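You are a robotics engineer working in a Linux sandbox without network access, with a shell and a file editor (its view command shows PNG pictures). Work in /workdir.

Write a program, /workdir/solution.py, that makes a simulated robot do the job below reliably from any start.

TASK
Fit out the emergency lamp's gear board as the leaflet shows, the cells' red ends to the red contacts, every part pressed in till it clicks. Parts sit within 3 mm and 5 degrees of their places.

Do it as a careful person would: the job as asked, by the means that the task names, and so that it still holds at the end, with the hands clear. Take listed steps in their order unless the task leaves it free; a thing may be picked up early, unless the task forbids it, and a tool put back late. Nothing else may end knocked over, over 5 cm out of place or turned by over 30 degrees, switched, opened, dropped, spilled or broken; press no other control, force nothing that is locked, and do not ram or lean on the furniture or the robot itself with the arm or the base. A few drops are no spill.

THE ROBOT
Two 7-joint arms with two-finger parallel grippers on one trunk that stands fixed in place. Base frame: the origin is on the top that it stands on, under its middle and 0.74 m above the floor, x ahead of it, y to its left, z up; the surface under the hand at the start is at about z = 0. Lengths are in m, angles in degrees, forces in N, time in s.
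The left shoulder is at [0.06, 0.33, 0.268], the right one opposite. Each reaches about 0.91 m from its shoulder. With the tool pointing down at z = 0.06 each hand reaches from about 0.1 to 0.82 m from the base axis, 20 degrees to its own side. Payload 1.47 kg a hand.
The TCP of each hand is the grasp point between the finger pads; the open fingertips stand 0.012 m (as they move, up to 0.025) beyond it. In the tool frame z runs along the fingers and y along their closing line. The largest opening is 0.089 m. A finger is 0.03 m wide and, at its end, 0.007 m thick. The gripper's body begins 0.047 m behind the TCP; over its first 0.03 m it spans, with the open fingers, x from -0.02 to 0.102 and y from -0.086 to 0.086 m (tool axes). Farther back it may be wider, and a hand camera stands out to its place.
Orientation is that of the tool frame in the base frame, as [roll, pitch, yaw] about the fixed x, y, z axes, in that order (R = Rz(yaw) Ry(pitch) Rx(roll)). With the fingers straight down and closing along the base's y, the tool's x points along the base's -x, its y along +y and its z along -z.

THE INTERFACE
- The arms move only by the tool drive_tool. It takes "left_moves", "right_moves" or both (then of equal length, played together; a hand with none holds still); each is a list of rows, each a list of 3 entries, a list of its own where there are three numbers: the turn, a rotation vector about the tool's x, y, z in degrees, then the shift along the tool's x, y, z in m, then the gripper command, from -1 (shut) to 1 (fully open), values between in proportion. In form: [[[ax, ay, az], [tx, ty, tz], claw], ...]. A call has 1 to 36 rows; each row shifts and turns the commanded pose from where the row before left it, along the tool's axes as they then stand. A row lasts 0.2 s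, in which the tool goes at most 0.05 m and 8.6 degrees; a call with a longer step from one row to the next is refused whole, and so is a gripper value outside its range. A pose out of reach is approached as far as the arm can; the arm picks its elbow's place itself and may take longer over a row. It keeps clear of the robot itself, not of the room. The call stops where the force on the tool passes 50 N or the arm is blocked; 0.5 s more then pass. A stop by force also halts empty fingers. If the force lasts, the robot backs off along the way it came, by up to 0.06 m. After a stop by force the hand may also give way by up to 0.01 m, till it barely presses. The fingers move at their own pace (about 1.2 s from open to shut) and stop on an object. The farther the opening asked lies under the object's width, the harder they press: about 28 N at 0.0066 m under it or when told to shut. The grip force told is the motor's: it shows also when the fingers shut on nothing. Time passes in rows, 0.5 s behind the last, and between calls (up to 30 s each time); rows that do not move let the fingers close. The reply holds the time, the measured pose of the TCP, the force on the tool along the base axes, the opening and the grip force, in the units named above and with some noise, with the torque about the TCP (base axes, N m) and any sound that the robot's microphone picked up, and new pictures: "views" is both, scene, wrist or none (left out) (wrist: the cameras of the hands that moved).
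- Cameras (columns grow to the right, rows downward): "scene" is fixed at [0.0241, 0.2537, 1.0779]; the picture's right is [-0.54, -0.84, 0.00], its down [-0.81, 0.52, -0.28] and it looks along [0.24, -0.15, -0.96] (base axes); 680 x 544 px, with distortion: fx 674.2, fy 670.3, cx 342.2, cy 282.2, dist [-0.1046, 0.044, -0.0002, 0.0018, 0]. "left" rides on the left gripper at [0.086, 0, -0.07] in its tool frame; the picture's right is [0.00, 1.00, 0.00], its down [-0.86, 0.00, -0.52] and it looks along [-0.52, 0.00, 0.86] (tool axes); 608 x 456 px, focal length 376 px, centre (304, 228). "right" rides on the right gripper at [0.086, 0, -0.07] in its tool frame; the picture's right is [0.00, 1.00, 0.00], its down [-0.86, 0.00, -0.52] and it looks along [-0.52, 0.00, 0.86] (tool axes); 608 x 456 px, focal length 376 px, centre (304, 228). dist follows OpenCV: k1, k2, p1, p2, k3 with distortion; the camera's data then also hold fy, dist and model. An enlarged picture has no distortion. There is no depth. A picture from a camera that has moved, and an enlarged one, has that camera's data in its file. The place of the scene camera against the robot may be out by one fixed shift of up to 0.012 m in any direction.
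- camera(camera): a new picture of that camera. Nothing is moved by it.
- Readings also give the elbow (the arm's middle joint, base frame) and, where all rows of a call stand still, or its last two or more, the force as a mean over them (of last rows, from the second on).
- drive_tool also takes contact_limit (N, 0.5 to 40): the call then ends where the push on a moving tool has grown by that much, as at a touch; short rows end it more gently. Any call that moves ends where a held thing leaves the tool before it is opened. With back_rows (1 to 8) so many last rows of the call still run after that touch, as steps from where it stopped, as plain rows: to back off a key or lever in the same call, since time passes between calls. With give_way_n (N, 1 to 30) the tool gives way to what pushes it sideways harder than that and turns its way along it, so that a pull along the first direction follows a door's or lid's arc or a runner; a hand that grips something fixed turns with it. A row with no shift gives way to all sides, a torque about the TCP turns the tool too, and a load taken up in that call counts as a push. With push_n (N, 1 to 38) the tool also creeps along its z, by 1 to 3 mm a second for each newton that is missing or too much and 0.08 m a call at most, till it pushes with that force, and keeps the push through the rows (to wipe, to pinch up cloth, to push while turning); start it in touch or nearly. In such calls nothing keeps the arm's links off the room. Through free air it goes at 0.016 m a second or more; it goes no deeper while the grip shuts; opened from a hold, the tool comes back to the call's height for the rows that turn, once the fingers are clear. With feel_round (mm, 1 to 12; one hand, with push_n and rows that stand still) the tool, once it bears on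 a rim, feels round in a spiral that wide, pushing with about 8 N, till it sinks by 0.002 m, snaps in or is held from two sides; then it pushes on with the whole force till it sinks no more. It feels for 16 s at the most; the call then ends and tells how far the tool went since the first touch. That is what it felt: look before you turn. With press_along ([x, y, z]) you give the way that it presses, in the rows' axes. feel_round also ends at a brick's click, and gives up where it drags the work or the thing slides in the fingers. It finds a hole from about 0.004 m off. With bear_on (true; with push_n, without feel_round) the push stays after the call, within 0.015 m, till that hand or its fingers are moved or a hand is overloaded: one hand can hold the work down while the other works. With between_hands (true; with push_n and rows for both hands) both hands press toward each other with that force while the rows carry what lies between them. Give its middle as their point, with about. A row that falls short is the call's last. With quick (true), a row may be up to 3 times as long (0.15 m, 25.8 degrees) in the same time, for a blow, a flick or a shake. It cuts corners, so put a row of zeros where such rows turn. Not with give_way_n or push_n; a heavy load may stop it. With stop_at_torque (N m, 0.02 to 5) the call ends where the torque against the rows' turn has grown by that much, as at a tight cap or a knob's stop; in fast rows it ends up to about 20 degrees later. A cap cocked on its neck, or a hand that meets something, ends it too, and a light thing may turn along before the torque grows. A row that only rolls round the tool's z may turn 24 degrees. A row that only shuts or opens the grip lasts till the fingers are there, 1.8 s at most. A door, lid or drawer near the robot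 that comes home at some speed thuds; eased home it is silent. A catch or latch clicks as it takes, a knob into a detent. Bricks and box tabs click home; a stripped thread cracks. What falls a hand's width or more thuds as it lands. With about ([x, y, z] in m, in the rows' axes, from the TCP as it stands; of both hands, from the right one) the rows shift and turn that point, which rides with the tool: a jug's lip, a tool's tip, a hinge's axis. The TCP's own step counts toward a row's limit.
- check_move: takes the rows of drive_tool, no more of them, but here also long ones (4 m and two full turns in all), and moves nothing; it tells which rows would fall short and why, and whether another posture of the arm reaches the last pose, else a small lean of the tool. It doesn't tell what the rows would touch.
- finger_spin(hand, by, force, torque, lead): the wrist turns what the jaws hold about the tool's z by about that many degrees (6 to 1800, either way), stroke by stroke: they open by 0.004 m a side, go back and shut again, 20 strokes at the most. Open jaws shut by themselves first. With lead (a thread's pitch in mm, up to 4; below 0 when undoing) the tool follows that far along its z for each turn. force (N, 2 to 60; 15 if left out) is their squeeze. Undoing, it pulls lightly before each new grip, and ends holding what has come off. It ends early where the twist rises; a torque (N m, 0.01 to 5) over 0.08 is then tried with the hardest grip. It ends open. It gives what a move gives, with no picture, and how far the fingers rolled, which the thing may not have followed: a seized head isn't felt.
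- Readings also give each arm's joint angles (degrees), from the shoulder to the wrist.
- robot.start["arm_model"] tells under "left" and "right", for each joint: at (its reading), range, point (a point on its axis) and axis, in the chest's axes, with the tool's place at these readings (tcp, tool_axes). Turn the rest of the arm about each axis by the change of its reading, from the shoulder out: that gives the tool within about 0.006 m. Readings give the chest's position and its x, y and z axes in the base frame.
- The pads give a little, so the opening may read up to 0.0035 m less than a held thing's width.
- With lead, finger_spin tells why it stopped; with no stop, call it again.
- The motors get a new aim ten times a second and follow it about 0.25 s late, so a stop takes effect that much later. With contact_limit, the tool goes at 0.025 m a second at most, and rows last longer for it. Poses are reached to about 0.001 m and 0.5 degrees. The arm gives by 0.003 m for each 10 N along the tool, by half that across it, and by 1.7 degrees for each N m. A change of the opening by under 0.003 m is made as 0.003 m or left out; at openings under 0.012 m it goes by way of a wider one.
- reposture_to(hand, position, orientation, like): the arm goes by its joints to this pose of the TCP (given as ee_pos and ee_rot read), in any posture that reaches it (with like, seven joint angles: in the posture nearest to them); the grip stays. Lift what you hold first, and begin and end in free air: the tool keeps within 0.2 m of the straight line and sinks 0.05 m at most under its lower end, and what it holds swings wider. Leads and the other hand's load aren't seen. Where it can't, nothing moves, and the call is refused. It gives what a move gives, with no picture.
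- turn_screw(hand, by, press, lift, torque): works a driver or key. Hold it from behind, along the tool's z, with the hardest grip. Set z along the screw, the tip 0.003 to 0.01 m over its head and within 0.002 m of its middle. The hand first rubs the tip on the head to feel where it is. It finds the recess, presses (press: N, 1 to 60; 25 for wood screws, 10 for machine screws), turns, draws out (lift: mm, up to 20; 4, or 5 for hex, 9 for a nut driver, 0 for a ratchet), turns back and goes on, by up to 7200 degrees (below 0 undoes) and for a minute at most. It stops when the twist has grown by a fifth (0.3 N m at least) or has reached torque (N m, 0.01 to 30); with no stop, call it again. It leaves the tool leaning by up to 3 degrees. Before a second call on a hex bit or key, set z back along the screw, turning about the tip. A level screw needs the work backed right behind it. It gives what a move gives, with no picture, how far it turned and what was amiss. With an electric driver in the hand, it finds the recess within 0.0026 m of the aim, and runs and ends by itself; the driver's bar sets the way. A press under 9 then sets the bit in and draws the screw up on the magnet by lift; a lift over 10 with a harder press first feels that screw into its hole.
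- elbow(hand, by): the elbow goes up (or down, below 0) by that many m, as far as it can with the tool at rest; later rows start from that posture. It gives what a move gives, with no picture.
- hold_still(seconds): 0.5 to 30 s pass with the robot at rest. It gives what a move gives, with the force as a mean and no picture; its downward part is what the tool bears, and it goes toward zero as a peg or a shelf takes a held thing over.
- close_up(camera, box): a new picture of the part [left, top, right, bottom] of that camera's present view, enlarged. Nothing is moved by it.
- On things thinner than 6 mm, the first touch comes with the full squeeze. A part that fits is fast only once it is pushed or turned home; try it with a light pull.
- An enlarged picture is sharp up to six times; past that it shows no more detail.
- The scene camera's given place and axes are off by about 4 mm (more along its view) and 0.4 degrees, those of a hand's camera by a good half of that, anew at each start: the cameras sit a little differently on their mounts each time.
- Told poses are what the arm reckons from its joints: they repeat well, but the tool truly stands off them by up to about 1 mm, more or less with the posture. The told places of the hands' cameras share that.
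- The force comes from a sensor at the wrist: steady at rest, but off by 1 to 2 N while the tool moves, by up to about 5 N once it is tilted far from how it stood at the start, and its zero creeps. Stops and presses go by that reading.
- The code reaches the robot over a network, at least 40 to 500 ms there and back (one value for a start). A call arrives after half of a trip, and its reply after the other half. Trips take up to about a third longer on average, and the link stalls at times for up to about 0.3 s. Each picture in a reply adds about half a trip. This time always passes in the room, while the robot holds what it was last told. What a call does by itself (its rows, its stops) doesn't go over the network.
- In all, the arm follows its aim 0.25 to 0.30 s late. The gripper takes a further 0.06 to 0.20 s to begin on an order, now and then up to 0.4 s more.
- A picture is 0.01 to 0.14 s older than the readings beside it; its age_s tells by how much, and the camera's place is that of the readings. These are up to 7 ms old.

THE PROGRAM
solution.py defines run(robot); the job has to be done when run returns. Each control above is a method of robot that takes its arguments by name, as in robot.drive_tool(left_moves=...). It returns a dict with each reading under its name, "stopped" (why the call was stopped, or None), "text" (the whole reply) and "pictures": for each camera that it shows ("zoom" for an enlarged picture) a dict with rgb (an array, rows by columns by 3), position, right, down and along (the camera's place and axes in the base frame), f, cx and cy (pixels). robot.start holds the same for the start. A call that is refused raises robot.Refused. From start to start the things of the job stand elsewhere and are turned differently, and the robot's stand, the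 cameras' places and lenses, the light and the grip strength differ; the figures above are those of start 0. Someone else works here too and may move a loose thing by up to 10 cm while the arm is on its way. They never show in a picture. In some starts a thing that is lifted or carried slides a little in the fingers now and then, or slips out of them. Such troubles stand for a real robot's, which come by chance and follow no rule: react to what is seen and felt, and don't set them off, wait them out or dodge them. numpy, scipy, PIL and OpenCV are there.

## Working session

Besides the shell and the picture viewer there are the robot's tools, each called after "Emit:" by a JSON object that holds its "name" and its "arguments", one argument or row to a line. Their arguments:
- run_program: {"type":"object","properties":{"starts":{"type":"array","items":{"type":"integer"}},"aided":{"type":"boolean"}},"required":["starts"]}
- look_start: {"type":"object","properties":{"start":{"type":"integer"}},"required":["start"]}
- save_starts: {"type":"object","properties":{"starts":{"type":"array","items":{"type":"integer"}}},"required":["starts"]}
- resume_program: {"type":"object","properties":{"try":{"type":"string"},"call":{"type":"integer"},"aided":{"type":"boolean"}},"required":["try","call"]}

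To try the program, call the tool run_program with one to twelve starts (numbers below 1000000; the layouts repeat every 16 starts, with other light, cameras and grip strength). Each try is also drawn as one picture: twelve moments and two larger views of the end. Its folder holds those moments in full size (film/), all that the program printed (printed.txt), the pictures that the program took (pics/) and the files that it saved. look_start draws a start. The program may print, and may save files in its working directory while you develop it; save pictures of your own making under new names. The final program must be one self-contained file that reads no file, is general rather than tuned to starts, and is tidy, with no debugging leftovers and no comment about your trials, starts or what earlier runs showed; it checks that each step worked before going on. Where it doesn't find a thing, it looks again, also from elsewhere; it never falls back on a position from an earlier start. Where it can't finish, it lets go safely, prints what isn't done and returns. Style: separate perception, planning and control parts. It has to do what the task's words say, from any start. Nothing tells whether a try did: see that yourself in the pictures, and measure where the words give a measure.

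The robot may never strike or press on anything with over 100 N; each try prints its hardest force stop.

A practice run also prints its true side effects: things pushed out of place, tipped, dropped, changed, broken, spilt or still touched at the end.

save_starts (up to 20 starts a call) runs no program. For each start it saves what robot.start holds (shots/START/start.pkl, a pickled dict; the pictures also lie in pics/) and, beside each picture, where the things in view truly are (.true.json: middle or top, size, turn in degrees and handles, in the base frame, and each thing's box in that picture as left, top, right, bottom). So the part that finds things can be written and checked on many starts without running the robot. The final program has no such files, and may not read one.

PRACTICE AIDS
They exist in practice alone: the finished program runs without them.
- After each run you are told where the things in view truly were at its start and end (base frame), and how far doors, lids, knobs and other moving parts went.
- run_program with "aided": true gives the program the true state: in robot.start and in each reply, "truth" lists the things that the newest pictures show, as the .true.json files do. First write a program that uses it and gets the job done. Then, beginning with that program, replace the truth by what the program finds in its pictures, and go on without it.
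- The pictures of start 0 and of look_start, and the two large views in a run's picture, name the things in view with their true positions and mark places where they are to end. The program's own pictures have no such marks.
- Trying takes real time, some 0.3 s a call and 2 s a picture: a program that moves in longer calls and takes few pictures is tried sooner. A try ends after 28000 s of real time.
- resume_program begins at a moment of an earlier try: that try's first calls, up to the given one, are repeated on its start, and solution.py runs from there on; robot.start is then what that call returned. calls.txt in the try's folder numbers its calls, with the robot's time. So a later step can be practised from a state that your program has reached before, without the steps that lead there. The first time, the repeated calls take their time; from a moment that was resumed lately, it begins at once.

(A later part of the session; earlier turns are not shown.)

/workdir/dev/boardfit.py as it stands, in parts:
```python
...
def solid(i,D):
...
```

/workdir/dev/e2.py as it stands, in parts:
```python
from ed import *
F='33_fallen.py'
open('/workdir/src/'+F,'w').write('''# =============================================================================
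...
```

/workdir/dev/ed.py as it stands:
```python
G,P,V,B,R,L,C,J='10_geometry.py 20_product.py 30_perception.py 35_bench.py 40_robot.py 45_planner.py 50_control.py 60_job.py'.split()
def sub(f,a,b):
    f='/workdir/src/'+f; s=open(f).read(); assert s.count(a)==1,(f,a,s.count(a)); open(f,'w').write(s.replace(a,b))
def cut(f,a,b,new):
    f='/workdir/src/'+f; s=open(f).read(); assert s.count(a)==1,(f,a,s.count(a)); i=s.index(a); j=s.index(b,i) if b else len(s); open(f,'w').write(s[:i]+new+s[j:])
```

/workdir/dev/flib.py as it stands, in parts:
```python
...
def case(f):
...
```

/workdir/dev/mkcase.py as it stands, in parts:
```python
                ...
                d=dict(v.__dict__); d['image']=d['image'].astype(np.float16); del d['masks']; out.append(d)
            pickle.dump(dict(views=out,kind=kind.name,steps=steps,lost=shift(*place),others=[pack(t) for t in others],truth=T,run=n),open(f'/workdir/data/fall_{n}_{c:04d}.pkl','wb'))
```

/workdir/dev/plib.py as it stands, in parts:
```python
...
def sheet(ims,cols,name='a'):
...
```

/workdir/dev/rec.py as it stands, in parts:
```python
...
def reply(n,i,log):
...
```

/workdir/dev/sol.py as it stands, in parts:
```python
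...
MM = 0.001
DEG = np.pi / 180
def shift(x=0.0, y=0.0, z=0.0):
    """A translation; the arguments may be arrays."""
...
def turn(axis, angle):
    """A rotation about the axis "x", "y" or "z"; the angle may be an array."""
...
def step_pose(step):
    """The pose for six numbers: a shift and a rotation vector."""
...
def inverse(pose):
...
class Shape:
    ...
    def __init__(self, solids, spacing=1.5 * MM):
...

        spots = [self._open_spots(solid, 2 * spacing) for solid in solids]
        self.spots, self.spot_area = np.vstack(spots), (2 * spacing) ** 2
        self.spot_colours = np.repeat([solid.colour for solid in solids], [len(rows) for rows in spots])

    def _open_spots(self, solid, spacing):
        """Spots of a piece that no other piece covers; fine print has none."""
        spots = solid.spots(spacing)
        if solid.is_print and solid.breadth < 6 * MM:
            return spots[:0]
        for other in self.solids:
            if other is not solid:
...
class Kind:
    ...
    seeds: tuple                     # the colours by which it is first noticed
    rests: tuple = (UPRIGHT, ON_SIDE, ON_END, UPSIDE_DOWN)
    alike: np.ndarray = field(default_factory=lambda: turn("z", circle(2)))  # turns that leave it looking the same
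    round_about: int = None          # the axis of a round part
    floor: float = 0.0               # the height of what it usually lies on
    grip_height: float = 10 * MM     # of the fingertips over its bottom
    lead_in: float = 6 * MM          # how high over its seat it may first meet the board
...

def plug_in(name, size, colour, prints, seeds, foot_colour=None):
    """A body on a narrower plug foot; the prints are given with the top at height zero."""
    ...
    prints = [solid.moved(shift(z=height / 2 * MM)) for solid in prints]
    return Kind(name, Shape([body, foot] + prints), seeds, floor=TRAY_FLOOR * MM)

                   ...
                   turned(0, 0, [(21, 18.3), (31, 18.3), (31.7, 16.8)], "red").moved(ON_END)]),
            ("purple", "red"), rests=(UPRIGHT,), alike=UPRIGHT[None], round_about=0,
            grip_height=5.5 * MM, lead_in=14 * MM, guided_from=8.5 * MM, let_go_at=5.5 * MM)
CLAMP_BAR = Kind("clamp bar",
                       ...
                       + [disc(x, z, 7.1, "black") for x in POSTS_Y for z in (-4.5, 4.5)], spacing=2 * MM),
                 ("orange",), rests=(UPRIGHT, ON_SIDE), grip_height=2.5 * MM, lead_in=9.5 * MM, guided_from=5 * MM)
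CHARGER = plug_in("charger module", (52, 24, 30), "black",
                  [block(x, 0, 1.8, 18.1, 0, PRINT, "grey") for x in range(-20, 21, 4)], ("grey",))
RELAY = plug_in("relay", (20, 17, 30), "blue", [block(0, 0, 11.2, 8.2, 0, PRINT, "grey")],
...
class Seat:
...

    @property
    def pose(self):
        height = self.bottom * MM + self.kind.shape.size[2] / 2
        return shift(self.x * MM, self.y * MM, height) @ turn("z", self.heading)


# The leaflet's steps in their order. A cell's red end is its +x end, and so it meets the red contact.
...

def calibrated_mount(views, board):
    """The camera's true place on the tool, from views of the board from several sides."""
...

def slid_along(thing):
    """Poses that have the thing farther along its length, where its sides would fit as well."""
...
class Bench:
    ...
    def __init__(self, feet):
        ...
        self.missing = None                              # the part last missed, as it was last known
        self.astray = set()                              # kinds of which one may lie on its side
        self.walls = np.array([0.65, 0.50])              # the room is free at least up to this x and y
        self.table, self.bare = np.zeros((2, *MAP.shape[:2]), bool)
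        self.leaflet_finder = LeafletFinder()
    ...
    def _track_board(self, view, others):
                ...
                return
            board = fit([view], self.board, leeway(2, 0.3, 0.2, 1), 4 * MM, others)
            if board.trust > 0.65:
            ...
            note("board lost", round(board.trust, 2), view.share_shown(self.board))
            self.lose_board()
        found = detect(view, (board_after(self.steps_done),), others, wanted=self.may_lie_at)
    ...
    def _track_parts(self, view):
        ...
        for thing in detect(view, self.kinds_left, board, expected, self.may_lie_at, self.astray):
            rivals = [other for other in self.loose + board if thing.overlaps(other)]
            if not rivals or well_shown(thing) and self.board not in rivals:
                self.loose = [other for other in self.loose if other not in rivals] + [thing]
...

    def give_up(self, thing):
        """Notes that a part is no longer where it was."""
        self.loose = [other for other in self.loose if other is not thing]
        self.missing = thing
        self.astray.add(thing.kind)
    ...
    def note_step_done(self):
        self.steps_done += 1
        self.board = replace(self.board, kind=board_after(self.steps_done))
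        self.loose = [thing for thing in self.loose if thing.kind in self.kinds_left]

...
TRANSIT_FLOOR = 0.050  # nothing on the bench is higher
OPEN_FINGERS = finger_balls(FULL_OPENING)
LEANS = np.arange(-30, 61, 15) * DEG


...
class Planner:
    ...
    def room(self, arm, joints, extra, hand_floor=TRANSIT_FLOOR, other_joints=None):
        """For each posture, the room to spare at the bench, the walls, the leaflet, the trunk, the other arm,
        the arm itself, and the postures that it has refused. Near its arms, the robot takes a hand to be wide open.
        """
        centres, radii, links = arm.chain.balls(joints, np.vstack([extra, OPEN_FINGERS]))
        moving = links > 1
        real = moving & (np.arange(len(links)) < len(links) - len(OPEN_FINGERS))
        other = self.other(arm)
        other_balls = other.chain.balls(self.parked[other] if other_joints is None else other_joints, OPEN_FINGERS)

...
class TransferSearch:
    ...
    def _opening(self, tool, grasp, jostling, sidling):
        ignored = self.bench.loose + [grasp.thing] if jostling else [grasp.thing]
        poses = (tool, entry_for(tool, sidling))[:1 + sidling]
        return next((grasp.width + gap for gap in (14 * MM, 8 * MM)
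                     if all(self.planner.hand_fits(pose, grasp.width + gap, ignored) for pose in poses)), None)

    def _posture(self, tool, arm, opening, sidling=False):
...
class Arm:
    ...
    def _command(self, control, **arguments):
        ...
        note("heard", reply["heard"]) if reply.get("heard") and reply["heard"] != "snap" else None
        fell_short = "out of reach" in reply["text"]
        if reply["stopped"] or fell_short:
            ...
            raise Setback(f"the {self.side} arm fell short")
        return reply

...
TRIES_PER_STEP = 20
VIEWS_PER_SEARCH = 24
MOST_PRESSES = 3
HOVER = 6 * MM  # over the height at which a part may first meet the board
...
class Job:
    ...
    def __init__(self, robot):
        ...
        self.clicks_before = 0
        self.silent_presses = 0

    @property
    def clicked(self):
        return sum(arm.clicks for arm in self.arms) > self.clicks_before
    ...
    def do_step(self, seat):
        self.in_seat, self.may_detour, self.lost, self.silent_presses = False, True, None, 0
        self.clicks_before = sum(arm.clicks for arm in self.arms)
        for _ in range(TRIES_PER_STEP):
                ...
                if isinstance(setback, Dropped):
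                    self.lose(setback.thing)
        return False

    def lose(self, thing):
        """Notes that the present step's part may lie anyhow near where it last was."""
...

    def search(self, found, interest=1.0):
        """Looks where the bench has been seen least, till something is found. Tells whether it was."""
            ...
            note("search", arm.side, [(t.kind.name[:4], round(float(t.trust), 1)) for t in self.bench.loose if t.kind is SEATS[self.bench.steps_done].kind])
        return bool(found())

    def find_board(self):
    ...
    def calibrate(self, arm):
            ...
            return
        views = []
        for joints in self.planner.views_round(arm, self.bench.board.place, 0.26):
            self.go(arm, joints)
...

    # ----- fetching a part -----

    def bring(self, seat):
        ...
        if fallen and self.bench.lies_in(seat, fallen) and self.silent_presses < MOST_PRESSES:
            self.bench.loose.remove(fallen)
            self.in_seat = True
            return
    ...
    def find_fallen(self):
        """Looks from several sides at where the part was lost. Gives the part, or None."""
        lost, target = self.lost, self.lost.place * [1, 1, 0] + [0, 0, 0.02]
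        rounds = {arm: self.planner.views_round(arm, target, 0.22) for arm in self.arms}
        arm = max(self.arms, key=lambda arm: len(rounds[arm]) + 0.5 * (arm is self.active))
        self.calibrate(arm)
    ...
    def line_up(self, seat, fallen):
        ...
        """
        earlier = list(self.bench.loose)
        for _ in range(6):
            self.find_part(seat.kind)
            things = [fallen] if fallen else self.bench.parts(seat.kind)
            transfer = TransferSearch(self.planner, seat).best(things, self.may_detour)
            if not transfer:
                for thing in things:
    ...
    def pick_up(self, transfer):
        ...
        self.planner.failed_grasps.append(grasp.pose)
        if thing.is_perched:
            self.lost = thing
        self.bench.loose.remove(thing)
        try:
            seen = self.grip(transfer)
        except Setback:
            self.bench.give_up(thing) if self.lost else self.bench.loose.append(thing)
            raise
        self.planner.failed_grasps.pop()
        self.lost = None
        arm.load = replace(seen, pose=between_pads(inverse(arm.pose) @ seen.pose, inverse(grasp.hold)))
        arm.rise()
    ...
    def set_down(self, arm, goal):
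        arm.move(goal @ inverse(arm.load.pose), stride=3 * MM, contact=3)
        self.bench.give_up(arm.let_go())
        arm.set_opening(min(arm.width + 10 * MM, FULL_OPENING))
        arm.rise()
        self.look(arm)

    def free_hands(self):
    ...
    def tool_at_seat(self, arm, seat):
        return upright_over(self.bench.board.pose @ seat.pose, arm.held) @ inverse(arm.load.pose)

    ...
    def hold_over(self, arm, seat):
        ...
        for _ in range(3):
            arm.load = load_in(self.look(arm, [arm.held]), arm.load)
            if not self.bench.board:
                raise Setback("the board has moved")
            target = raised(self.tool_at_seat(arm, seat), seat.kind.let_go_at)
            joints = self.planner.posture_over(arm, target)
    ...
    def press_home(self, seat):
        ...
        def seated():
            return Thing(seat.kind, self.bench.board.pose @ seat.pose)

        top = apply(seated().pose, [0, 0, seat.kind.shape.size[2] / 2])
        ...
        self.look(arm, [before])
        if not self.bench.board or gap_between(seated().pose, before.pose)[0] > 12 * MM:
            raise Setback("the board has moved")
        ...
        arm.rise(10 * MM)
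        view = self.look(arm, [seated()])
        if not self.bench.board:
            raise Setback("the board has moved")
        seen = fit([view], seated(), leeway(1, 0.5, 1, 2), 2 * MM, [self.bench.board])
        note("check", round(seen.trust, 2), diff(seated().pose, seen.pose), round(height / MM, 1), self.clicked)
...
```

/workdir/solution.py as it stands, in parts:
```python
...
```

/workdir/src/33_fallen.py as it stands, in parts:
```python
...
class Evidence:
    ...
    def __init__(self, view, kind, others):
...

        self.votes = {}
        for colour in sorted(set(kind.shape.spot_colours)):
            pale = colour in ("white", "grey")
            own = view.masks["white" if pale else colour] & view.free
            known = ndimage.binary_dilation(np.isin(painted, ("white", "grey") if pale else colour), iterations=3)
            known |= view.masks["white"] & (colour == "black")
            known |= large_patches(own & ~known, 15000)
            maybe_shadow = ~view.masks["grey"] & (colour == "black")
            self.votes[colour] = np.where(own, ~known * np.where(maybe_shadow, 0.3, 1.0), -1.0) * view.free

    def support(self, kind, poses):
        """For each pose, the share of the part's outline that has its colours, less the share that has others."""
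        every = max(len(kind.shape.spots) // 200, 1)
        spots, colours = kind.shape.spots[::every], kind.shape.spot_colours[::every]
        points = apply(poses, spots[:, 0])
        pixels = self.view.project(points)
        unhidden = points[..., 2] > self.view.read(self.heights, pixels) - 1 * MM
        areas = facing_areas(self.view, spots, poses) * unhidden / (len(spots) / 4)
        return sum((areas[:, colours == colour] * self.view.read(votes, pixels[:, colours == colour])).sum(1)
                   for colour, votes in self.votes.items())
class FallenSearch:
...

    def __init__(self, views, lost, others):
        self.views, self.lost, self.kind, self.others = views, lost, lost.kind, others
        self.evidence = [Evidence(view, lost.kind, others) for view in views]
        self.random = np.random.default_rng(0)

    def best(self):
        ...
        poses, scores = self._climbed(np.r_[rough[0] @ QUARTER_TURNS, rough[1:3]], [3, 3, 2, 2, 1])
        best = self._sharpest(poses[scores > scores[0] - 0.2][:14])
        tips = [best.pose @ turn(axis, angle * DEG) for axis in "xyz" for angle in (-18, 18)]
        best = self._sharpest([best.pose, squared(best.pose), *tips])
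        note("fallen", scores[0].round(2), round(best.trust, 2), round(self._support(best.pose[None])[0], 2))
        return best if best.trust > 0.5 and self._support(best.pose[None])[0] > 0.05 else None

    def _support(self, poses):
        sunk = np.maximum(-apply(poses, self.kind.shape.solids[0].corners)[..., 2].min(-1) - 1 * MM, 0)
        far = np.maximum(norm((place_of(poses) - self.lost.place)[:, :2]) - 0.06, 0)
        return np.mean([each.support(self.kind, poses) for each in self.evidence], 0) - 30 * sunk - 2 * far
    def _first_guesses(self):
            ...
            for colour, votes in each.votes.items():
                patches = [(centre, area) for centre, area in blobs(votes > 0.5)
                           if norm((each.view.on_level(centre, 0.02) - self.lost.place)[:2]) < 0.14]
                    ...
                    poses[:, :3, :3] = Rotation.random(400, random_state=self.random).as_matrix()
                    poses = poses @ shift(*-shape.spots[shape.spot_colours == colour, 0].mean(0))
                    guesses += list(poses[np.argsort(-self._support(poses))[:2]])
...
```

View /workdir/pics/a.png

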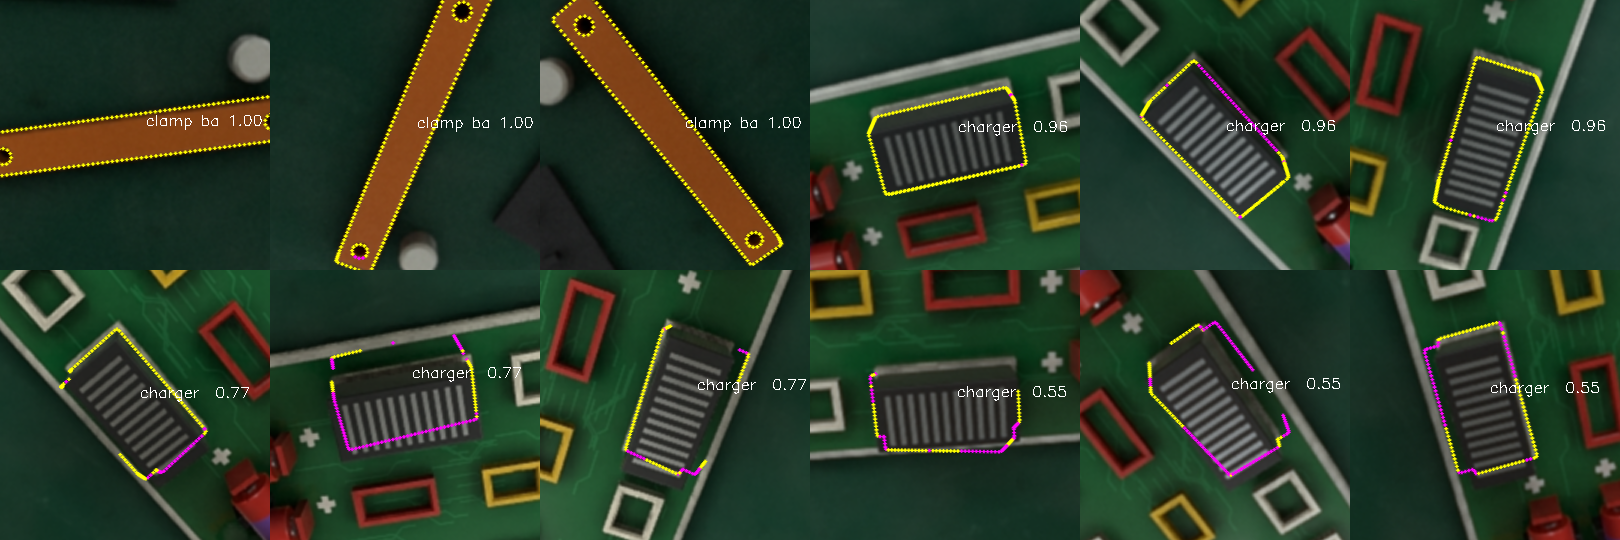

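```bash
cd /workdir/dev && cat > /tmp/e1.py <<'EOF'
from ed import *
# fine print as close-up evidence
sub(P,'''        spots = [self._open_spots(solid, 2 * spacing) for solid in solids]
        self.spots, self.spot_area = np.vstack(spots), (2 * spacing) ** 2
        self.spot_colours = np.repeat([solid.colour for solid in solids], [len(rows) for rows in spots])

    def _open_spots(self, solid, spacing):
        """Spots of a piece that no other piece covers; fine print has none."""
        spots = solid.spots(spacing)
        if solid.is_print and solid.breadth < 6 * MM:
            return spots[:0]
''','''        # Fine print shows its colour only from close by.
        spots = [self._open_spots(solid, 2 * spacing) for solid in solids]
        owner = np.repeat(np.arange(len(solids)), [len(rows) for rows in spots])
        bold = np.array([not solid.is_print or solid.breadth > 6 * MM for solid in solids])[owner]
        self.close_spots, self.close_colours = np.vstack(spots), np.array([solid.colour for solid in solids])[owner]
        self.spots, self.spot_colours = self.close_spots[bold], self.close_colours[bold]
        self.spot_area = (2 * spacing) ** 2

    def _open_spots(self, solid, spacing):
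        """Spots of a piece that no other piece covers."""
        spots = solid.spots(spacing)
''')
sub(P,'''    round_about: int = None          # the axis of a round part
''','''    round_about: int = None          # the axis of a round part
    has_top: bool = True             # or else it is the same upside down
''')
sub(P,'''rests=(UPRIGHT,), alike=UPRIGHT[None], round_about=0,
''','''rests=(UPRIGHT,), alike=UPRIGHT[None], round_about=0, has_top=False,
''')
sub(P,'''                 ("orange",), rests=(UPRIGHT, ON_SIDE), grip_height=2.5 * MM, lead_in=9.5 * MM, guided_from=5 * MM)''',
'''                 ("orange",), rests=(UPRIGHT, ON_SIDE), has_top=False,
                 grip_height=2.5 * MM, lead_in=9.5 * MM, guided_from=5 * MM)''')
sub(P,'def plug_in(name, size, colour, prints, seeds, foot_colour=None):','def plug_in(name, size, colour, prints, seeds, foot_colour=None, **traits):')
sub(P,'seeds, floor=TRAY_FLOOR * MM)','seeds, floor=TRAY_FLOOR * MM, **traits)')
sub(P,'''for x in range(-20, 21, 4)], ("grey",))''','''for x in range(-20, 21, 4)], ("grey",), rests=(UPRIGHT,))''')
sub(P,'''rests: tuple = (UPRIGHT, ON_SIDE, ON_END, UPSIDE_DOWN)
''','''rests: tuple = (UPRIGHT, ON_SIDE, ON_END, UPSIDE_DOWN)  # the ways of lying in which one view can tell it
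''')
F='33_fallen.py'
cut(F,'''        self.votes = {}''','''        points = apply(poses, spots[:, 0])''','''        self.votes = {}
        for colour in sorted(set(kind.shape.close_colours)):
            pale = colour in ("white", "grey")
            own = view.masks["white" if pale else colour] & view.free
            known = ndimage.binary_dilation(np.isin(painted, ("white", "grey") if pale else colour), iterations=3)
            known |= large_patches(own & ~known, 15000)
            weight = 1.0
            if colour == "black":
                own &= ~view.masks["white"]
                weight = np.where(view.masks["grey"], 1.0, 0.3)  # what is dark but not neutral may be a shadow
            elif colour == "grey":
                own = ndimage.binary_dilation(own, iterations=2)
            self.votes[colour] = np.where(own, ~known * weight, -1.0) * view.free

    def support(self, kind, poses):
        """For each pose, the share of the part's outline that has its colours, less the share that has others."""
        every = max(len(kind.shape.close_spots) // 200, 1)
        spots, colours = kind.shape.close_spots[::every], kind.shape.close_colours[::every]
''')
sub(F,"poses = poses @ shift(*-shape.spots[shape.spot_colours == colour, 0].mean(0))","poses = poses @ shift(*-shape.close_spots[shape.close_colours == colour, 0].mean(0))")
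sub(F,'''    def __init__(self, views, lost, others):
        self.views, self.lost, self.kind, self.others = views, lost, lost.kind, others
''','''    def __init__(self, views, lost, others):
        self.views, self.lost, self.kind, self.others = views, lost, lost.kind, others
        self.board = next(other for other in others if other.kind.is_board)
''')
sub(F,'''        best = self._sharpest(poses[scores > scores[0] - 0.2][:14])
''','''        seats = [raised(self.board.pose @ seat.pose, 1 * MM) for seat in SEATS if seat.kind is self.kind]
        best = self._sharpest([*poses[scores > scores[0] - 0.2][:14], *seats])
''')
sub(F,'''        best = self._sharpest([best.pose, squared(best.pose), *tips])
''','''        best = self._sharpest([best.pose, squared(best.pose), *tips])
        if best.pose[2, 2] < 0 and not self.kind.has_top:
            best.pose = best.pose @ UPSIDE_DOWN
''')
sub(F,'''        sunk = np.maximum(-apply(poses, self.kind.shape.solids[0].corners)[..., 2].min(-1) - 1 * MM, 0)
''','''        corners = apply(poses, self.kind.shape.solids[0].corners)
        over_board = self.board.kind.shape.solids[0].distance(apply(inverse(self.board.pose), corners) * [1, 1, 0] + [0, 0, 5 * MM]) < 0
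        sunk = np.maximum((over_board * BOARD_TOP * MM - corners[..., 2]).max(-1) - 1 * MM, 0)
''')
EOF
python /tmp/e1.py 2>&1 | tail -3 || true; cp /tmp/e1.py ./_e.py && python _e.py; cd .. && ./build.sh && cd dev && python t21.py 26
```

```text
  File "/tmp/e1.py", line 1, in <module>
    from ed import *
ModuleNotFoundError: No module named 'ed'
      fallen -0.44 0.25 -0.51 26.0_0050 cell true (array([424.,   0.,   9.]), -77.0, 0) got None 2.4 BAD
      fallen 1.07 0.99 1.06 26.0_0071 cell true (array([389.,  15.,   9.]), -76.0, 4) got (array([-0.5, -0.3,  0.1]), -76, 25) 3.5 
      fallen 1.0 0.98 0.99 26.0_0157 cell true (array([202., 169.,  30.]), -33.0, 11) got (array([-0. ,  0.1, -0.4]), -33, 14) 3.0 
      fallen 0.99 0.96 0.97 26.0_0181 cell true (array([202., 169.,  30.]), -32.0, 11) got (array([ 0.2, -0.5,  0.7]), -32, 13) 2.7 
      fallen 1.0 0.97 0.99 26.0_0203 cell true (array([202., 169.,  30.]), -32.0, 11) got (array([ 0.3, -0.5,  0.4]), -31, 13) 2.9 
      fallen 0.99 0.94 1.0 26.0_0224 cell true (array([203., 167.,  30.]), -31.0, 15) got (array([-0.1,  0.1,  0.4]), -30, 11) 2.9 
      fallen 1.07 0.91 1.06 26.0_0293 cell true (array([544., 330.,   9.]), 44.0, 112) got (array([-0.9, -1.7,  0.7]), 44, 8) 1.4 
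      fallen 0.97 0.98 0.95 26.10_0040 cell true (array([177., -68.,  31.]), 95.0, 152) got (array([ 0.3,  0.1, -1.1]), 95, 23) 3.0 
      fallen 1.07 0.98 1.07 26.10_0111 cell true (array([222., -78.,  20.]), 20.0, 30) got (array([-0.2, -0.1, -0.3]), 20, 48) 2.9 
      fallen 1.04 1.0 1.02 26.11_0039 cell true (array([ 162., -151.,   27.]), 34.0, 45) got (array([ 0.5, -0.6,  1. ]), 34, 33) 3.0 
      fallen 1.08 0.99 1.07 26.13_0038 cell true (array([470.,  97.,   9.]), 91.0, 16) got (array([ 0.2, -0.6,  0. ]), 91, 1) 3.4 
      fallen -0.09 0.61 -0.13 26.13_0109 cell true (array([488., 112.,   9.]), 109.0, 105) got None 2.9 BAD
      fallen 0.95 0.94 0.92 26.13_0212 cell true (array([310., -13.,  32.]), 110.0, 104) got (array([ 0.2, -0.1, -0.2]), 110, 43) 3.1 
      fallen 1.27 1.0 1.17 26.13_0283 clamp ba true (array([352., 384.,   5.]), 88.0, 0) got (array([-0.2, -0.4,  0.4]), -2, 2) 2.3 
      fallen 0.44 0.99 0.4 26.13_0348 charger  true (array([253.,  43.,  27.]), -77.0, 0) got (array([ 0.2,  0. , -0. ]), 103, 0) 4.7 
      fallen 0.97 0.98 0.97 26.1_0036 cell true (array([158.,  41.,  30.]), 65.0, 22) got (array([-0.3,  0.5, -0.6]), 65, 28) 2.9 
      fallen 0.87 0.96 0.84 26.6_0039 cell true (array([368., 181.,  30.]), -101.0, 20) got (array([-1. , -0.5,  1. ]), -101, 20) 2.8 
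      fallen 1.0 0.97 1.0 26.6_0134 cell true (array([310., 204.,  30.]), -100.0, 10) got (array([-1.1, -0.2, -0.4]), -100, 32) 2.9 
      fallen 0.98 0.99 0.99 26.6_0154 cell true (array([310., 205.,  30.]), -100.0, 10) got (array([-0.7, -0. , -0.7]), -99, 22) 3.1 
      fallen 1.01 0.98 1.02 26.6_0176 cell true (array([310., 205.,  30.]), -100.0, 9) got (array([-0.5, -0.2, -0.3]), -100, 18) 2.9 
      fallen 1.01 0.96 1.01 26.6_0194 cell true (array([310., 205.,  29.]), -100.0, 8) got (array([-0.8, -0.4,  0.2]), -100, 11) 2.9 
      fallen 1.0 0.98 1.01 26.6_0213 cell true (array([310., 205.,  29.]), -99.0, 8) got (array([-1.1, -0.5,  0.1]), -99, 13) 2.6 
      fallen 1.07 1.0 1.07 26.6_0287 cell true (array([318., 345.,   9.]), -101.0, 99) got (array([ 0.1, -1.2, -0.6]), -101, 2) 2.0 
      fallen 1.08 1.0 1.07 26.6_0321 cell true (array([149., 125.,   9.]), -150.0, 90) got (array([-0.7, -0.4,  0. ]), -150, 20) 1.9 
      fallen 1.16 1.0 1.13 26.6_0377 clamp ba true (array([325., 174.,  38.]), 80.0, 1) got (array([-0.2, -0.4, -0.8]), 170, 1) 3.0 
      fallen 1.18 1.0 1.14 26.6_0397 clamp ba true (array([325., 174.,  38.]), 80.0, 1) got (array([-0.3, -0.6,  0.3]), 170, 0) 3.0 
      fallen 1.2 0.98 1.12 26.6_0416 clamp ba true (array([325., 174.,  38.]), 80.0, 1) got (array([-0.4, -0.8,  0.5]), -10, 2) 3.0 
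      fallen 1.2 1.0 1.14 26.6_0574 clamp ba true (array([325., 174.,  38.]), 80.0, 1) got (array([-0.3, -0.3, -0.5]), 170, 1) 3.0 
      fallen 1.17 0.99 1.13 26.6_0595 clamp ba true (array([325., 174.,  38.]), 80.0, 1) got (array([-0.3, -0.5,  0.6]), 170, 0) 3.4 
      fallen 0.11 0.94 0.09 26.6_0655 charger  true (array([365., 105.,  27.]), -100.0, 0) got (array([-0.7,  0.4, -0. ]), -100, 0) 4.5 
      fallen 1.07 1.0 1.07 26.8_0159 cell true (array([118.,  79.,   9.]), -99.0, 120) got (array([-0.2, -0.4,  0.3]), -99, 8) 2.2 
      fallen 1.18 0.99 1.12 26.8_0218 clamp ba true (array([289.,  85.,  38.]), -107.0, 1) got (array([-0.1,  0.4, -0.4]), 164, 1) 3.6 
      fallen 0.43 0.96 0.37 26.8_0278 charger  true (array([315.,  17.,  27.]), -105.0, 0) got (array([-0.7,  0.2,  2.2]), 75, 1) 4.6 
```

```bash
cd /workdir/dev && cat > t22.py <<'EOF'
from flib import *
sol.note=lambda *a: None
ims=[]
for f in sorted(sum([glob.glob('/workdir/data/fall_'+a+'*') for a in sys.argv[1:]],[])):
    d=case(f); S=FallenSearch(d['views'],d['lost'],d['others']); T=d['true']
    for e in S.evidence:
        v=e.view; c=np.clip(v.project(np.array(T['centre'])).astype(int),90,[518,366]); crop=lambda im: cv2.resize(im[c[1]-90:c[1]+90,c[0]-90:c[0]+90],None,fx=1,fy=1,interpolation=cv2.INTER_NEAREST)
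        ims.append(crop(v.image[:,:,::-1].clip(0,255).astype(np.uint8)))
        for k,vo in list(e.votes.items())[:2]: ims.append(crop(np.repeat(((vo+1)*127).astype(np.uint8)[...,None],3,2)))
sheet(ims,9)
EOF
python t22.py 26.13_0348 26.6_0655 26.8_0278
```

```text
(no output)
```

View /workdir/pics/a.png

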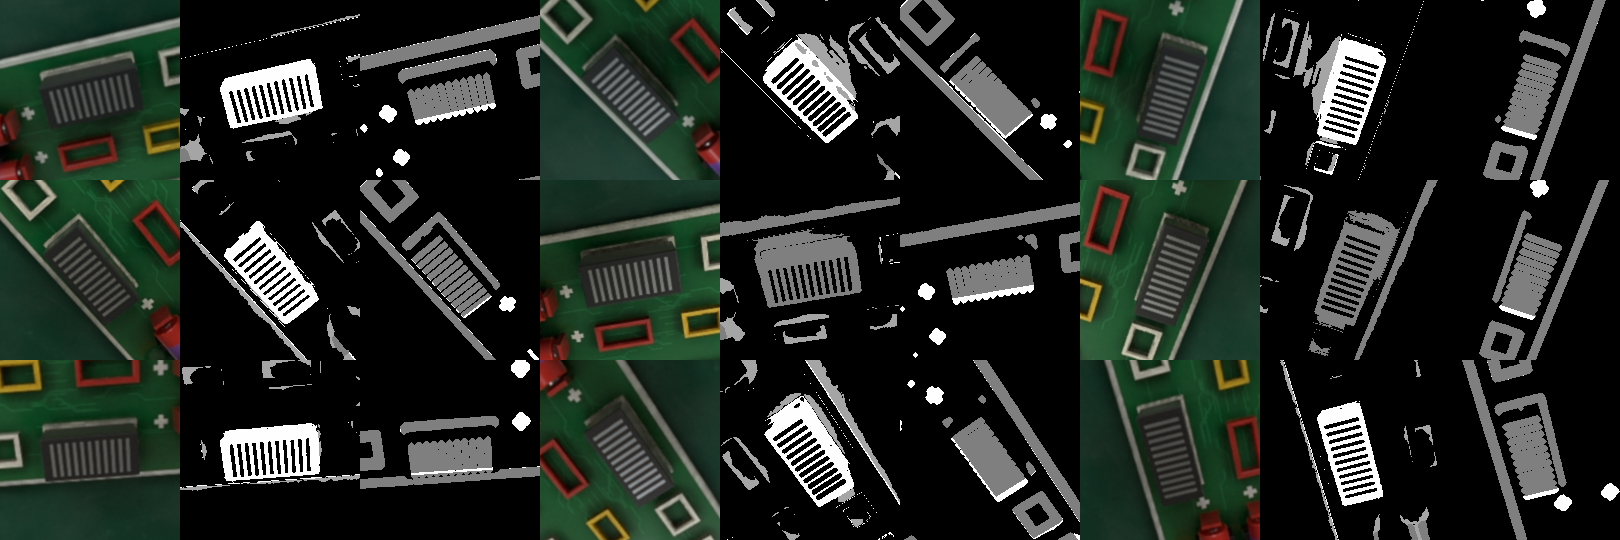

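```bash
cd /workdir/dev && cat > _e.py <<'EOF'
from ed import *
F='33_fallen.py'
cut(F,'''        self.votes = {}''','''    def support''','''        self.votes = {colour: self._votes(colour, painted) for colour in sorted(set(kind.shape.close_colours))}

    def _votes(self, colour, painted):
        """For each pixel: up to 1 where the colour shows and nothing known accounts for it, and -1 where it doesn't show."""
        masks = self.view.masks
        if colour == "black":
            body = masks["black"] & ~masks["white"]
            patches = [(body & ~masks["grey"], 0.3), (body & masks["grey"], 1.0)]  # what is only dark may be a shadow
        elif colour == "grey":
            patches = [(ndimage.binary_dilation(masks["white"], iterations=2), np.where(painted == "white", 0.5, 1.0))]
        else:
            patches = [(masks[colour], 1.0)]
        unknown = ~ndimage.binary_dilation(np.isin(painted, ("white", "grey") if colour == "white" else colour), iterations=3)
        votes = np.full(painted.shape, -1.0)
        for shown, weight in patches:
            new = shown & unknown & self.view.free
            votes = np.where(shown, weight * (new & ~large_patches(new, 15000)), votes)
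        return votes * self.view.free

''')
sub(F,'''blobs(votes > 0.5)''','''blobs(votes > 0.4)''')

# board tracking and calibration
cut(V,'def calibrated_mount(views, board):','def slid_along','''def calibrated(sightings):
    """The camera's true place on the tool and the board's true pose, from (view, board) pairs from several sides.

    Gives None if the sightings can't be reconciled.
    """
    board = sightings[-1][1]
    level = shift(*board.place[:2]) @ turn("z", heading_of(board.pose))
    in_camera = [inverse(view.pose) @ fit([view], seen, leeway(4, 4, 1, 1), 3 * MM).pose for view, seen in sightings]

    def errors(values):
        mount = CAMERA_MOUNT @ step_pose(values[:6])
        into_board = inverse(level @ step_pose(values[6:]))
        misses = [pose_step(into_board @ view.tool @ mount @ seen) / leeway(0.4, 0.5, 0.15, 0.1)
                  for (view, _), seen in zip(sightings, in_camera)]
        return np.concatenate(misses + [values / np.r_[leeway(2.5, 2.5, 0.3, 0.3), leeway(20, 0.2, 0.1, 10)]])

    solution = least_squares(errors, np.zeros(12), x_scale=MM, loss="soft_l1")
    note("calibration", np.abs(solution.fun).max().round(1), solution.fun.round(1)[-12:])
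    if np.abs(solution.fun).max() > 8:
        return None
    return CAMERA_MOUNT @ step_pose(solution.x[:6]), replace(board, pose=level @ step_pose(solution.x[6:]))


def board_in(view, board, others):
    """The board fitted from its last pose or, if the view hardly bears that out, from a pose near it; else None."""
    for radius, angle in zip([0] + [7 * MM] * 6, circle(6)[[0, 0, 3, 1, 4, 2, 5]]):
        start = replace(board, pose=shift(radius * np.cos(angle), radius * np.sin(angle)) @ board.pose)
        seen = fit([view], start, leeway(2, 0.3, 0.2, 1), 4 * MM, others)
        if seen.trust > 0.65:
            return fit([view], seen, leeway(2, 0.3, 0.2, 1), 2 * MM, others) if radius else seen
        note("board off", round(seen.trust, 2))
    return None


''')
cut(B,'''            board = fit([view], self.board''','''            self.lose_board()''','''            board = board_in(view, self.board, others)
            if board:
                self.board = board
                return
            note("board lost", view.share_shown(self.board))
''')
cut(J,'''        views = []
        for joints in self.planner.views_round(arm, self.bench.board.place, 0.26):''','''    # ----- fetching''','''        sightings = []
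        for joints in self.planner.views_round(arm, self.bench.board.place, 0.26):
            self.go(arm, joints)
            arm.set_opening(FULL_OPENING)
            view = self.look(arm)
            sightings.append((view, self.board()))
        if len(sightings) == 3:
            result = calibrated(sightings)
            if not result:
                raise Setback("the views of the board don't agree")
            arm.mount, self.bench.board = result
            note("mount", diff(CAMERA_MOUNT, arm.mount))
        arm.calibrated = True

''')
sub(J,'''    def search(self, found, interest=1.0):''','''    def board(self):
        """The board, as the last view has shown it."""
        if not self.bench.board:
            raise Setback("the board has moved")
        return self.bench.board

    def search(self, found, interest=1.0):''')

# shortfall
cut(C,'''        fell_short = "out of reach"''','''        return reply''','''        shortfall = gap_between(self.pose, self.aim)[0] * ("out of reach" in reply["text"])
        if reply["stopped"] or shortfall:
            self.aim = self.pose
        if self.load and self.width < 4 * MM:
            lost, self.load = self.held, None
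            raise Dropped(lost)
        if shortfall > 3 * MM:
            note("short", reply["text"].split("time_s")[0][:250])
            self.refused.append(self.joints)
            raise Setback(f"the {self.side} arm fell short")
''')
sub(L,'''OPEN_FINGERS = finger_balls(FULL_OPENING)
''','''OPEN_FINGERS = finger_balls(FULL_OPENING)
GUARDED_HAND = np.vstack([OPEN_FINGERS, np.r_[place_of(CAMERA_MOUNT), 0.032]])  # as the robot keeps it off its arms
''')
sub(L,'''the arm itself, and the postures that it has refused. Near its arms, the robot takes a hand to be wide open.''','''the arm itself, and the postures that it has refused.''')
sub(L,'np.vstack([extra, OPEN_FINGERS])','np.vstack([extra, GUARDED_HAND])')
sub(L,'len(links) - len(OPEN_FINGERS))','len(links) - len(GUARDED_HAND))')
sub(L,'''other_joints is None else other_joints, OPEN_FINGERS)''','''other_joints is None else other_joints, GUARDED_HAND)''')
sub(L,'''        poses = (tool, entry_for(tool, sidling))[:1 + sidling]
''','''        poses = (tool, entry_for(tool, sidling))[:1 + sidling]
        if not self.planner.hand_fits(tool, grasp.width, ignored):
            return None
''')
EOF
python _e.py; cd .. && ./build.sh && cd dev && python t21.py 26.13_0348 26.6_0655 26.8_0278 26.13_0283 26.0_0157
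```

```text
      fallen 1.0 0.98 0.99 26.0_0157 cell true (array([202., 169.,  30.]), -33.0, 11) got (array([-0. ,  0.1, -0.4]), -33, 14) 2.6 
      fallen 1.27 1.0 1.17 26.13_0283 clamp ba true (array([352., 384.,   5.]), 88.0, 0) got (array([-0.2, -0.4,  0.4]), -2, 2) 2.1 
      fallen 0.49 0.99 0.49 26.13_0348 charger  true (array([253.,  43.,  27.]), -77.0, 0) got (array([ 0.2,  0. , -0. ]), 103, 0) 5.0 
      fallen 0.56 0.94 0.45 26.6_0655 charger  true (array([365., 105.,  27.]), -100.0, 0) got (array([-0.7,  0.4, -0. ]), -100, 0) 4.8 
      fallen 0.47 0.96 0.46 26.8_0278 charger  true (array([315.,  17.,  27.]), -105.0, 0) got (array([-0.7,  0.2,  2.2]), 75, 1) 4.7 
```

```bash
cd /workdir/dev && cat > _e.py <<'EOF'
from ed import *
# bench: removal, mirages
sub(B,'''        self.astray = set()                              # kinds of which one may lie on its side
''','''        self.astray = set()                              # kinds of which one may lie on its side
        self.mirages = []                                # what looked like a part from afar, but not from close by
''')
sub(B,'''            rivals = [other for other in self.loose + board if thing.overlaps(other)]
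''','''            if any(thing.overlaps(mirage) and thing.trust < mirage.trust + 0.15 for mirage in self.mirages):
                continue
            rivals = [other for other in self.loose + board if thing.overlaps(other)]
''')
sub(B,'''    def give_up(self, thing):
        """Notes that a part is no longer where it was."""
        self.loose = [other for other in self.loose if other is not thing]
''','''    def remove(self, thing):
        self.loose = [other for other in self.loose if other.kind is not thing.kind or not other.overlaps(thing)]

    def give_up(self, thing):
        """Notes that a part is no longer where it was."""
        self.remove(thing)
''')
sub(B,'''        self.steps_done += 1
''','''        self.steps_done += 1
        self.missing, self.mirages = None, []
''')
sub(J,'''            self.bench.loose.remove(fallen)
''','''            self.bench.remove(fallen)
''')
sub(J,'''        self.bench.loose.remove(thing)
        try:
            seen = self.grip(transfer)
        except Setback:
            self.bench.give_up(thing) if self.lost else self.bench.loose.append(thing)
            raise
        self.planner.failed_grasps.pop()
        self.lost = None
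''','''        seen = self.grip(transfer)
        self.planner.failed_grasps.pop()
        self.bench.remove(thing)
        self.lost = None
''')
sub(J,'''        if thing.is_perched:
            self.lost = thing
''','''        if not thing.stands_upright:
            self.lost = thing
''')
sub(J,'''        lost, target = self.lost, self.lost.place * [1, 1, 0] + [0, 0, 0.02]
''','''        lost, target = self.lost, self.lost.place * [1, 1, 0] + [0, 0, 0.02]
        self.bench.remove(lost)
''')
sub(J,'''        if not self.bench.board:
            raise Setback("the board has moved")
        self.lost = None
        fallen =''','''        self.board()
        self.lost = None
        fallen =''')
sub(V,'''    @property
    def is_perched(self):''','''    @property
    def stands_upright(self):
        return tilt_of(levelled(self)) < 10 * DEG and not self.is_perched

    @property
    def is_perched(self):''')
sub(J,'''            earlier = list(self.bench.loose)
            self.look(arm)
            if thing in self.bench.loose:
                note("not there")
                self.bench.give_up(thing)
''','''            earlier, expected = list(self.bench.loose), replace(thing)
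            self.look(arm)
            if not any(other not in earlier and other.overlaps(thing) for other in self.bench.parts(seat.kind)):
                note("not there", round(expected.trust, 2))
                self.bench.give_up(thing)
                self.bench.mirages += [expected] * (expected.trust < 0.6)
''')
sub(J,'''        self.bench.give_up(arm.let_go())
        arm.set_opening(min(arm.width + 10 * MM, FULL_OPENING))
        arm.rise()
        self.look(arm)
''','''        thing = arm.let_go()
        self.bench.give_up(thing)
        arm.set_opening(min(arm.width + 10 * MM, FULL_OPENING))
        arm.rise()
        self.look(arm)
        if not any(part.stands_upright and norm(part.place - thing.place) < 30 * MM for part in self.bench.parts(thing.kind)):
            self.lost = thing
''')
# bounded searching
sub(J,'VIEWS_PER_SEARCH = 24\n','VIEWS_PER_SEARCH, SEARCHES_PER_STEP = 20, 5\n')
sub(J,'''        self.silent_presses = 0

    @property''','''        self.silent_presses = 0
        self.vain_searches = 0

    @property''')
sub(J,'''        self.in_seat, self.may_detour, self.lost, self.silent_presses = False, True, None, 0
''','''        self.in_seat, self.may_detour, self.lost = False, True, None
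        self.silent_presses = self.vain_searches = 0
''')
sub(J,'''                    self.lose(setback.thing)
        return False''','''                    self.lose(setback.thing)
            if self.vain_searches >= SEARCHES_PER_STEP:
                break
        return False''')
sub(J,'''        return bool(found())
''','''        self.vain_searches += not found()
        return bool(found())
''')
sub(J,'''            arm.load = load_in(self.look(arm, [arm.held]), arm.load)
            if not self.bench.board:
                raise Setback("the board has moved")
''','''            arm.load = load_in(self.look(arm, [arm.held]), arm.load)
''')
sub(J,'upright_over(self.bench.board.pose @ seat.pose, arm.held)','upright_over(self.board().pose @ seat.pose, arm.held)')
sub(J,'''            return Thing(seat.kind, self.bench.board.pose @ seat.pose)
''','''            return Thing(seat.kind, self.board().pose @ seat.pose)
''')
sub(J,'if not self.bench.board or gap_between(seated()','if gap_between(seated()')
sub(J,'''        view = self.look(arm, [seated()])
        if not self.bench.board:
            raise Setback("the board has moved")
''','''        view = self.look(arm, [seated()])
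''')
EOF
python _e.py; cd .. && ./build.sh dev && cd dev && python t8.py 0 1 2 3 4 5 6 7 8 9 10 11 12 13 14 15 2>&1 | grep -E "NONE|staged|start|Error|Trace" | cut -c1-120
```

```text
start 0 1.3 [0.72  0.675] True None [('cell', np.float64(0.94)), ('charge', np.float64(0.87)), ('relay', np.float64(0.86
start 1 1.3 [0.68 0.64] True None [('cell', np.float64(0.93)), ('cell', np.float64(0.9)), ('cell', np.float64(0.86)), ('
start 2 1.5 [0.72 0.53] True None [('cell', np.float64(0.98)), ('cell', np.float64(0.94)), ('cell', np.float64(0.45)), (
start 3 1.4 [0.65 0.5 ] True None [('cell', np.float64(0.99)), ('charge', np.float64(0.89)), ('relay', np.float64(0.85))
      staged [0.35   0.075  0.0092]
start 4 1.3 [0.73 0.54] True gear board     [342.2  59.9   0.8] yaw -88.3 tilt 0.4 trust 0.74 [('cell', np.float64(0.95)
      staged [0.225 0.075 0.007]
start 5 1.3 [0.65 0.5 ] True None [('button', np.float64(0.99)), ('cell', np.float64(0.99)), ('cell', np.float64(0.97)),
start 6 1.4 [0.72 0.56] True None [('clamp ', np.float64(0.83)), ('cell', np.float64(0.66)), ('mains ', np.float64(0.47)
start 7 1.2 [0.725 0.5  ] True None [('batter', np.float64(0.44))]
      staged [0.35   0.1    0.0092]
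start 8 1.2 [0.675 0.575] True None [('button', np.float64(0.99)), ('clamp ', np.float64(0.95))]
start 9 1.4 [0.725 0.5  ] True None [('cell', np.float64(0.98)), ('clamp ', np.float64(0.86)), ('charge', np.float64(0.9
start 10 0.9 [0.73 0.5 ] True None [('cell', np.float64(0.89))]
start 11 1.1 [0.73 0.5 ] True None [('cell', np.float64(1.0)), ('clamp ', np.float64(0.84)), ('charge', np.float64(0.93)
start 12 1.4 [0.725 0.5  ] True None [('cell', np.float64(0.98)), ('cell', np.float64(0.93)), ('cell', np.float64(0.92))
      staged [0.35  0.    0.007]
start 13 2.0 [0.725 0.565] True None [('cell', np.float64(0.97)), ('clamp ', np.float64(0.87)), ('cell', np.float64(0.91
start 14 1.9 [0.72  0.515] True gear board     [381.8  34.   -3.5] yaw -96.2 tilt 0.3 trust 0.99 [('cell', np.float64(0.
start 15 1.8 [0.725 0.725] True None [('cell', np.float64(1.0)), ('cell', np.float64(0.99)), ('button', np.float64(1.0))
      staged [0.35   0.025  0.0092]
```

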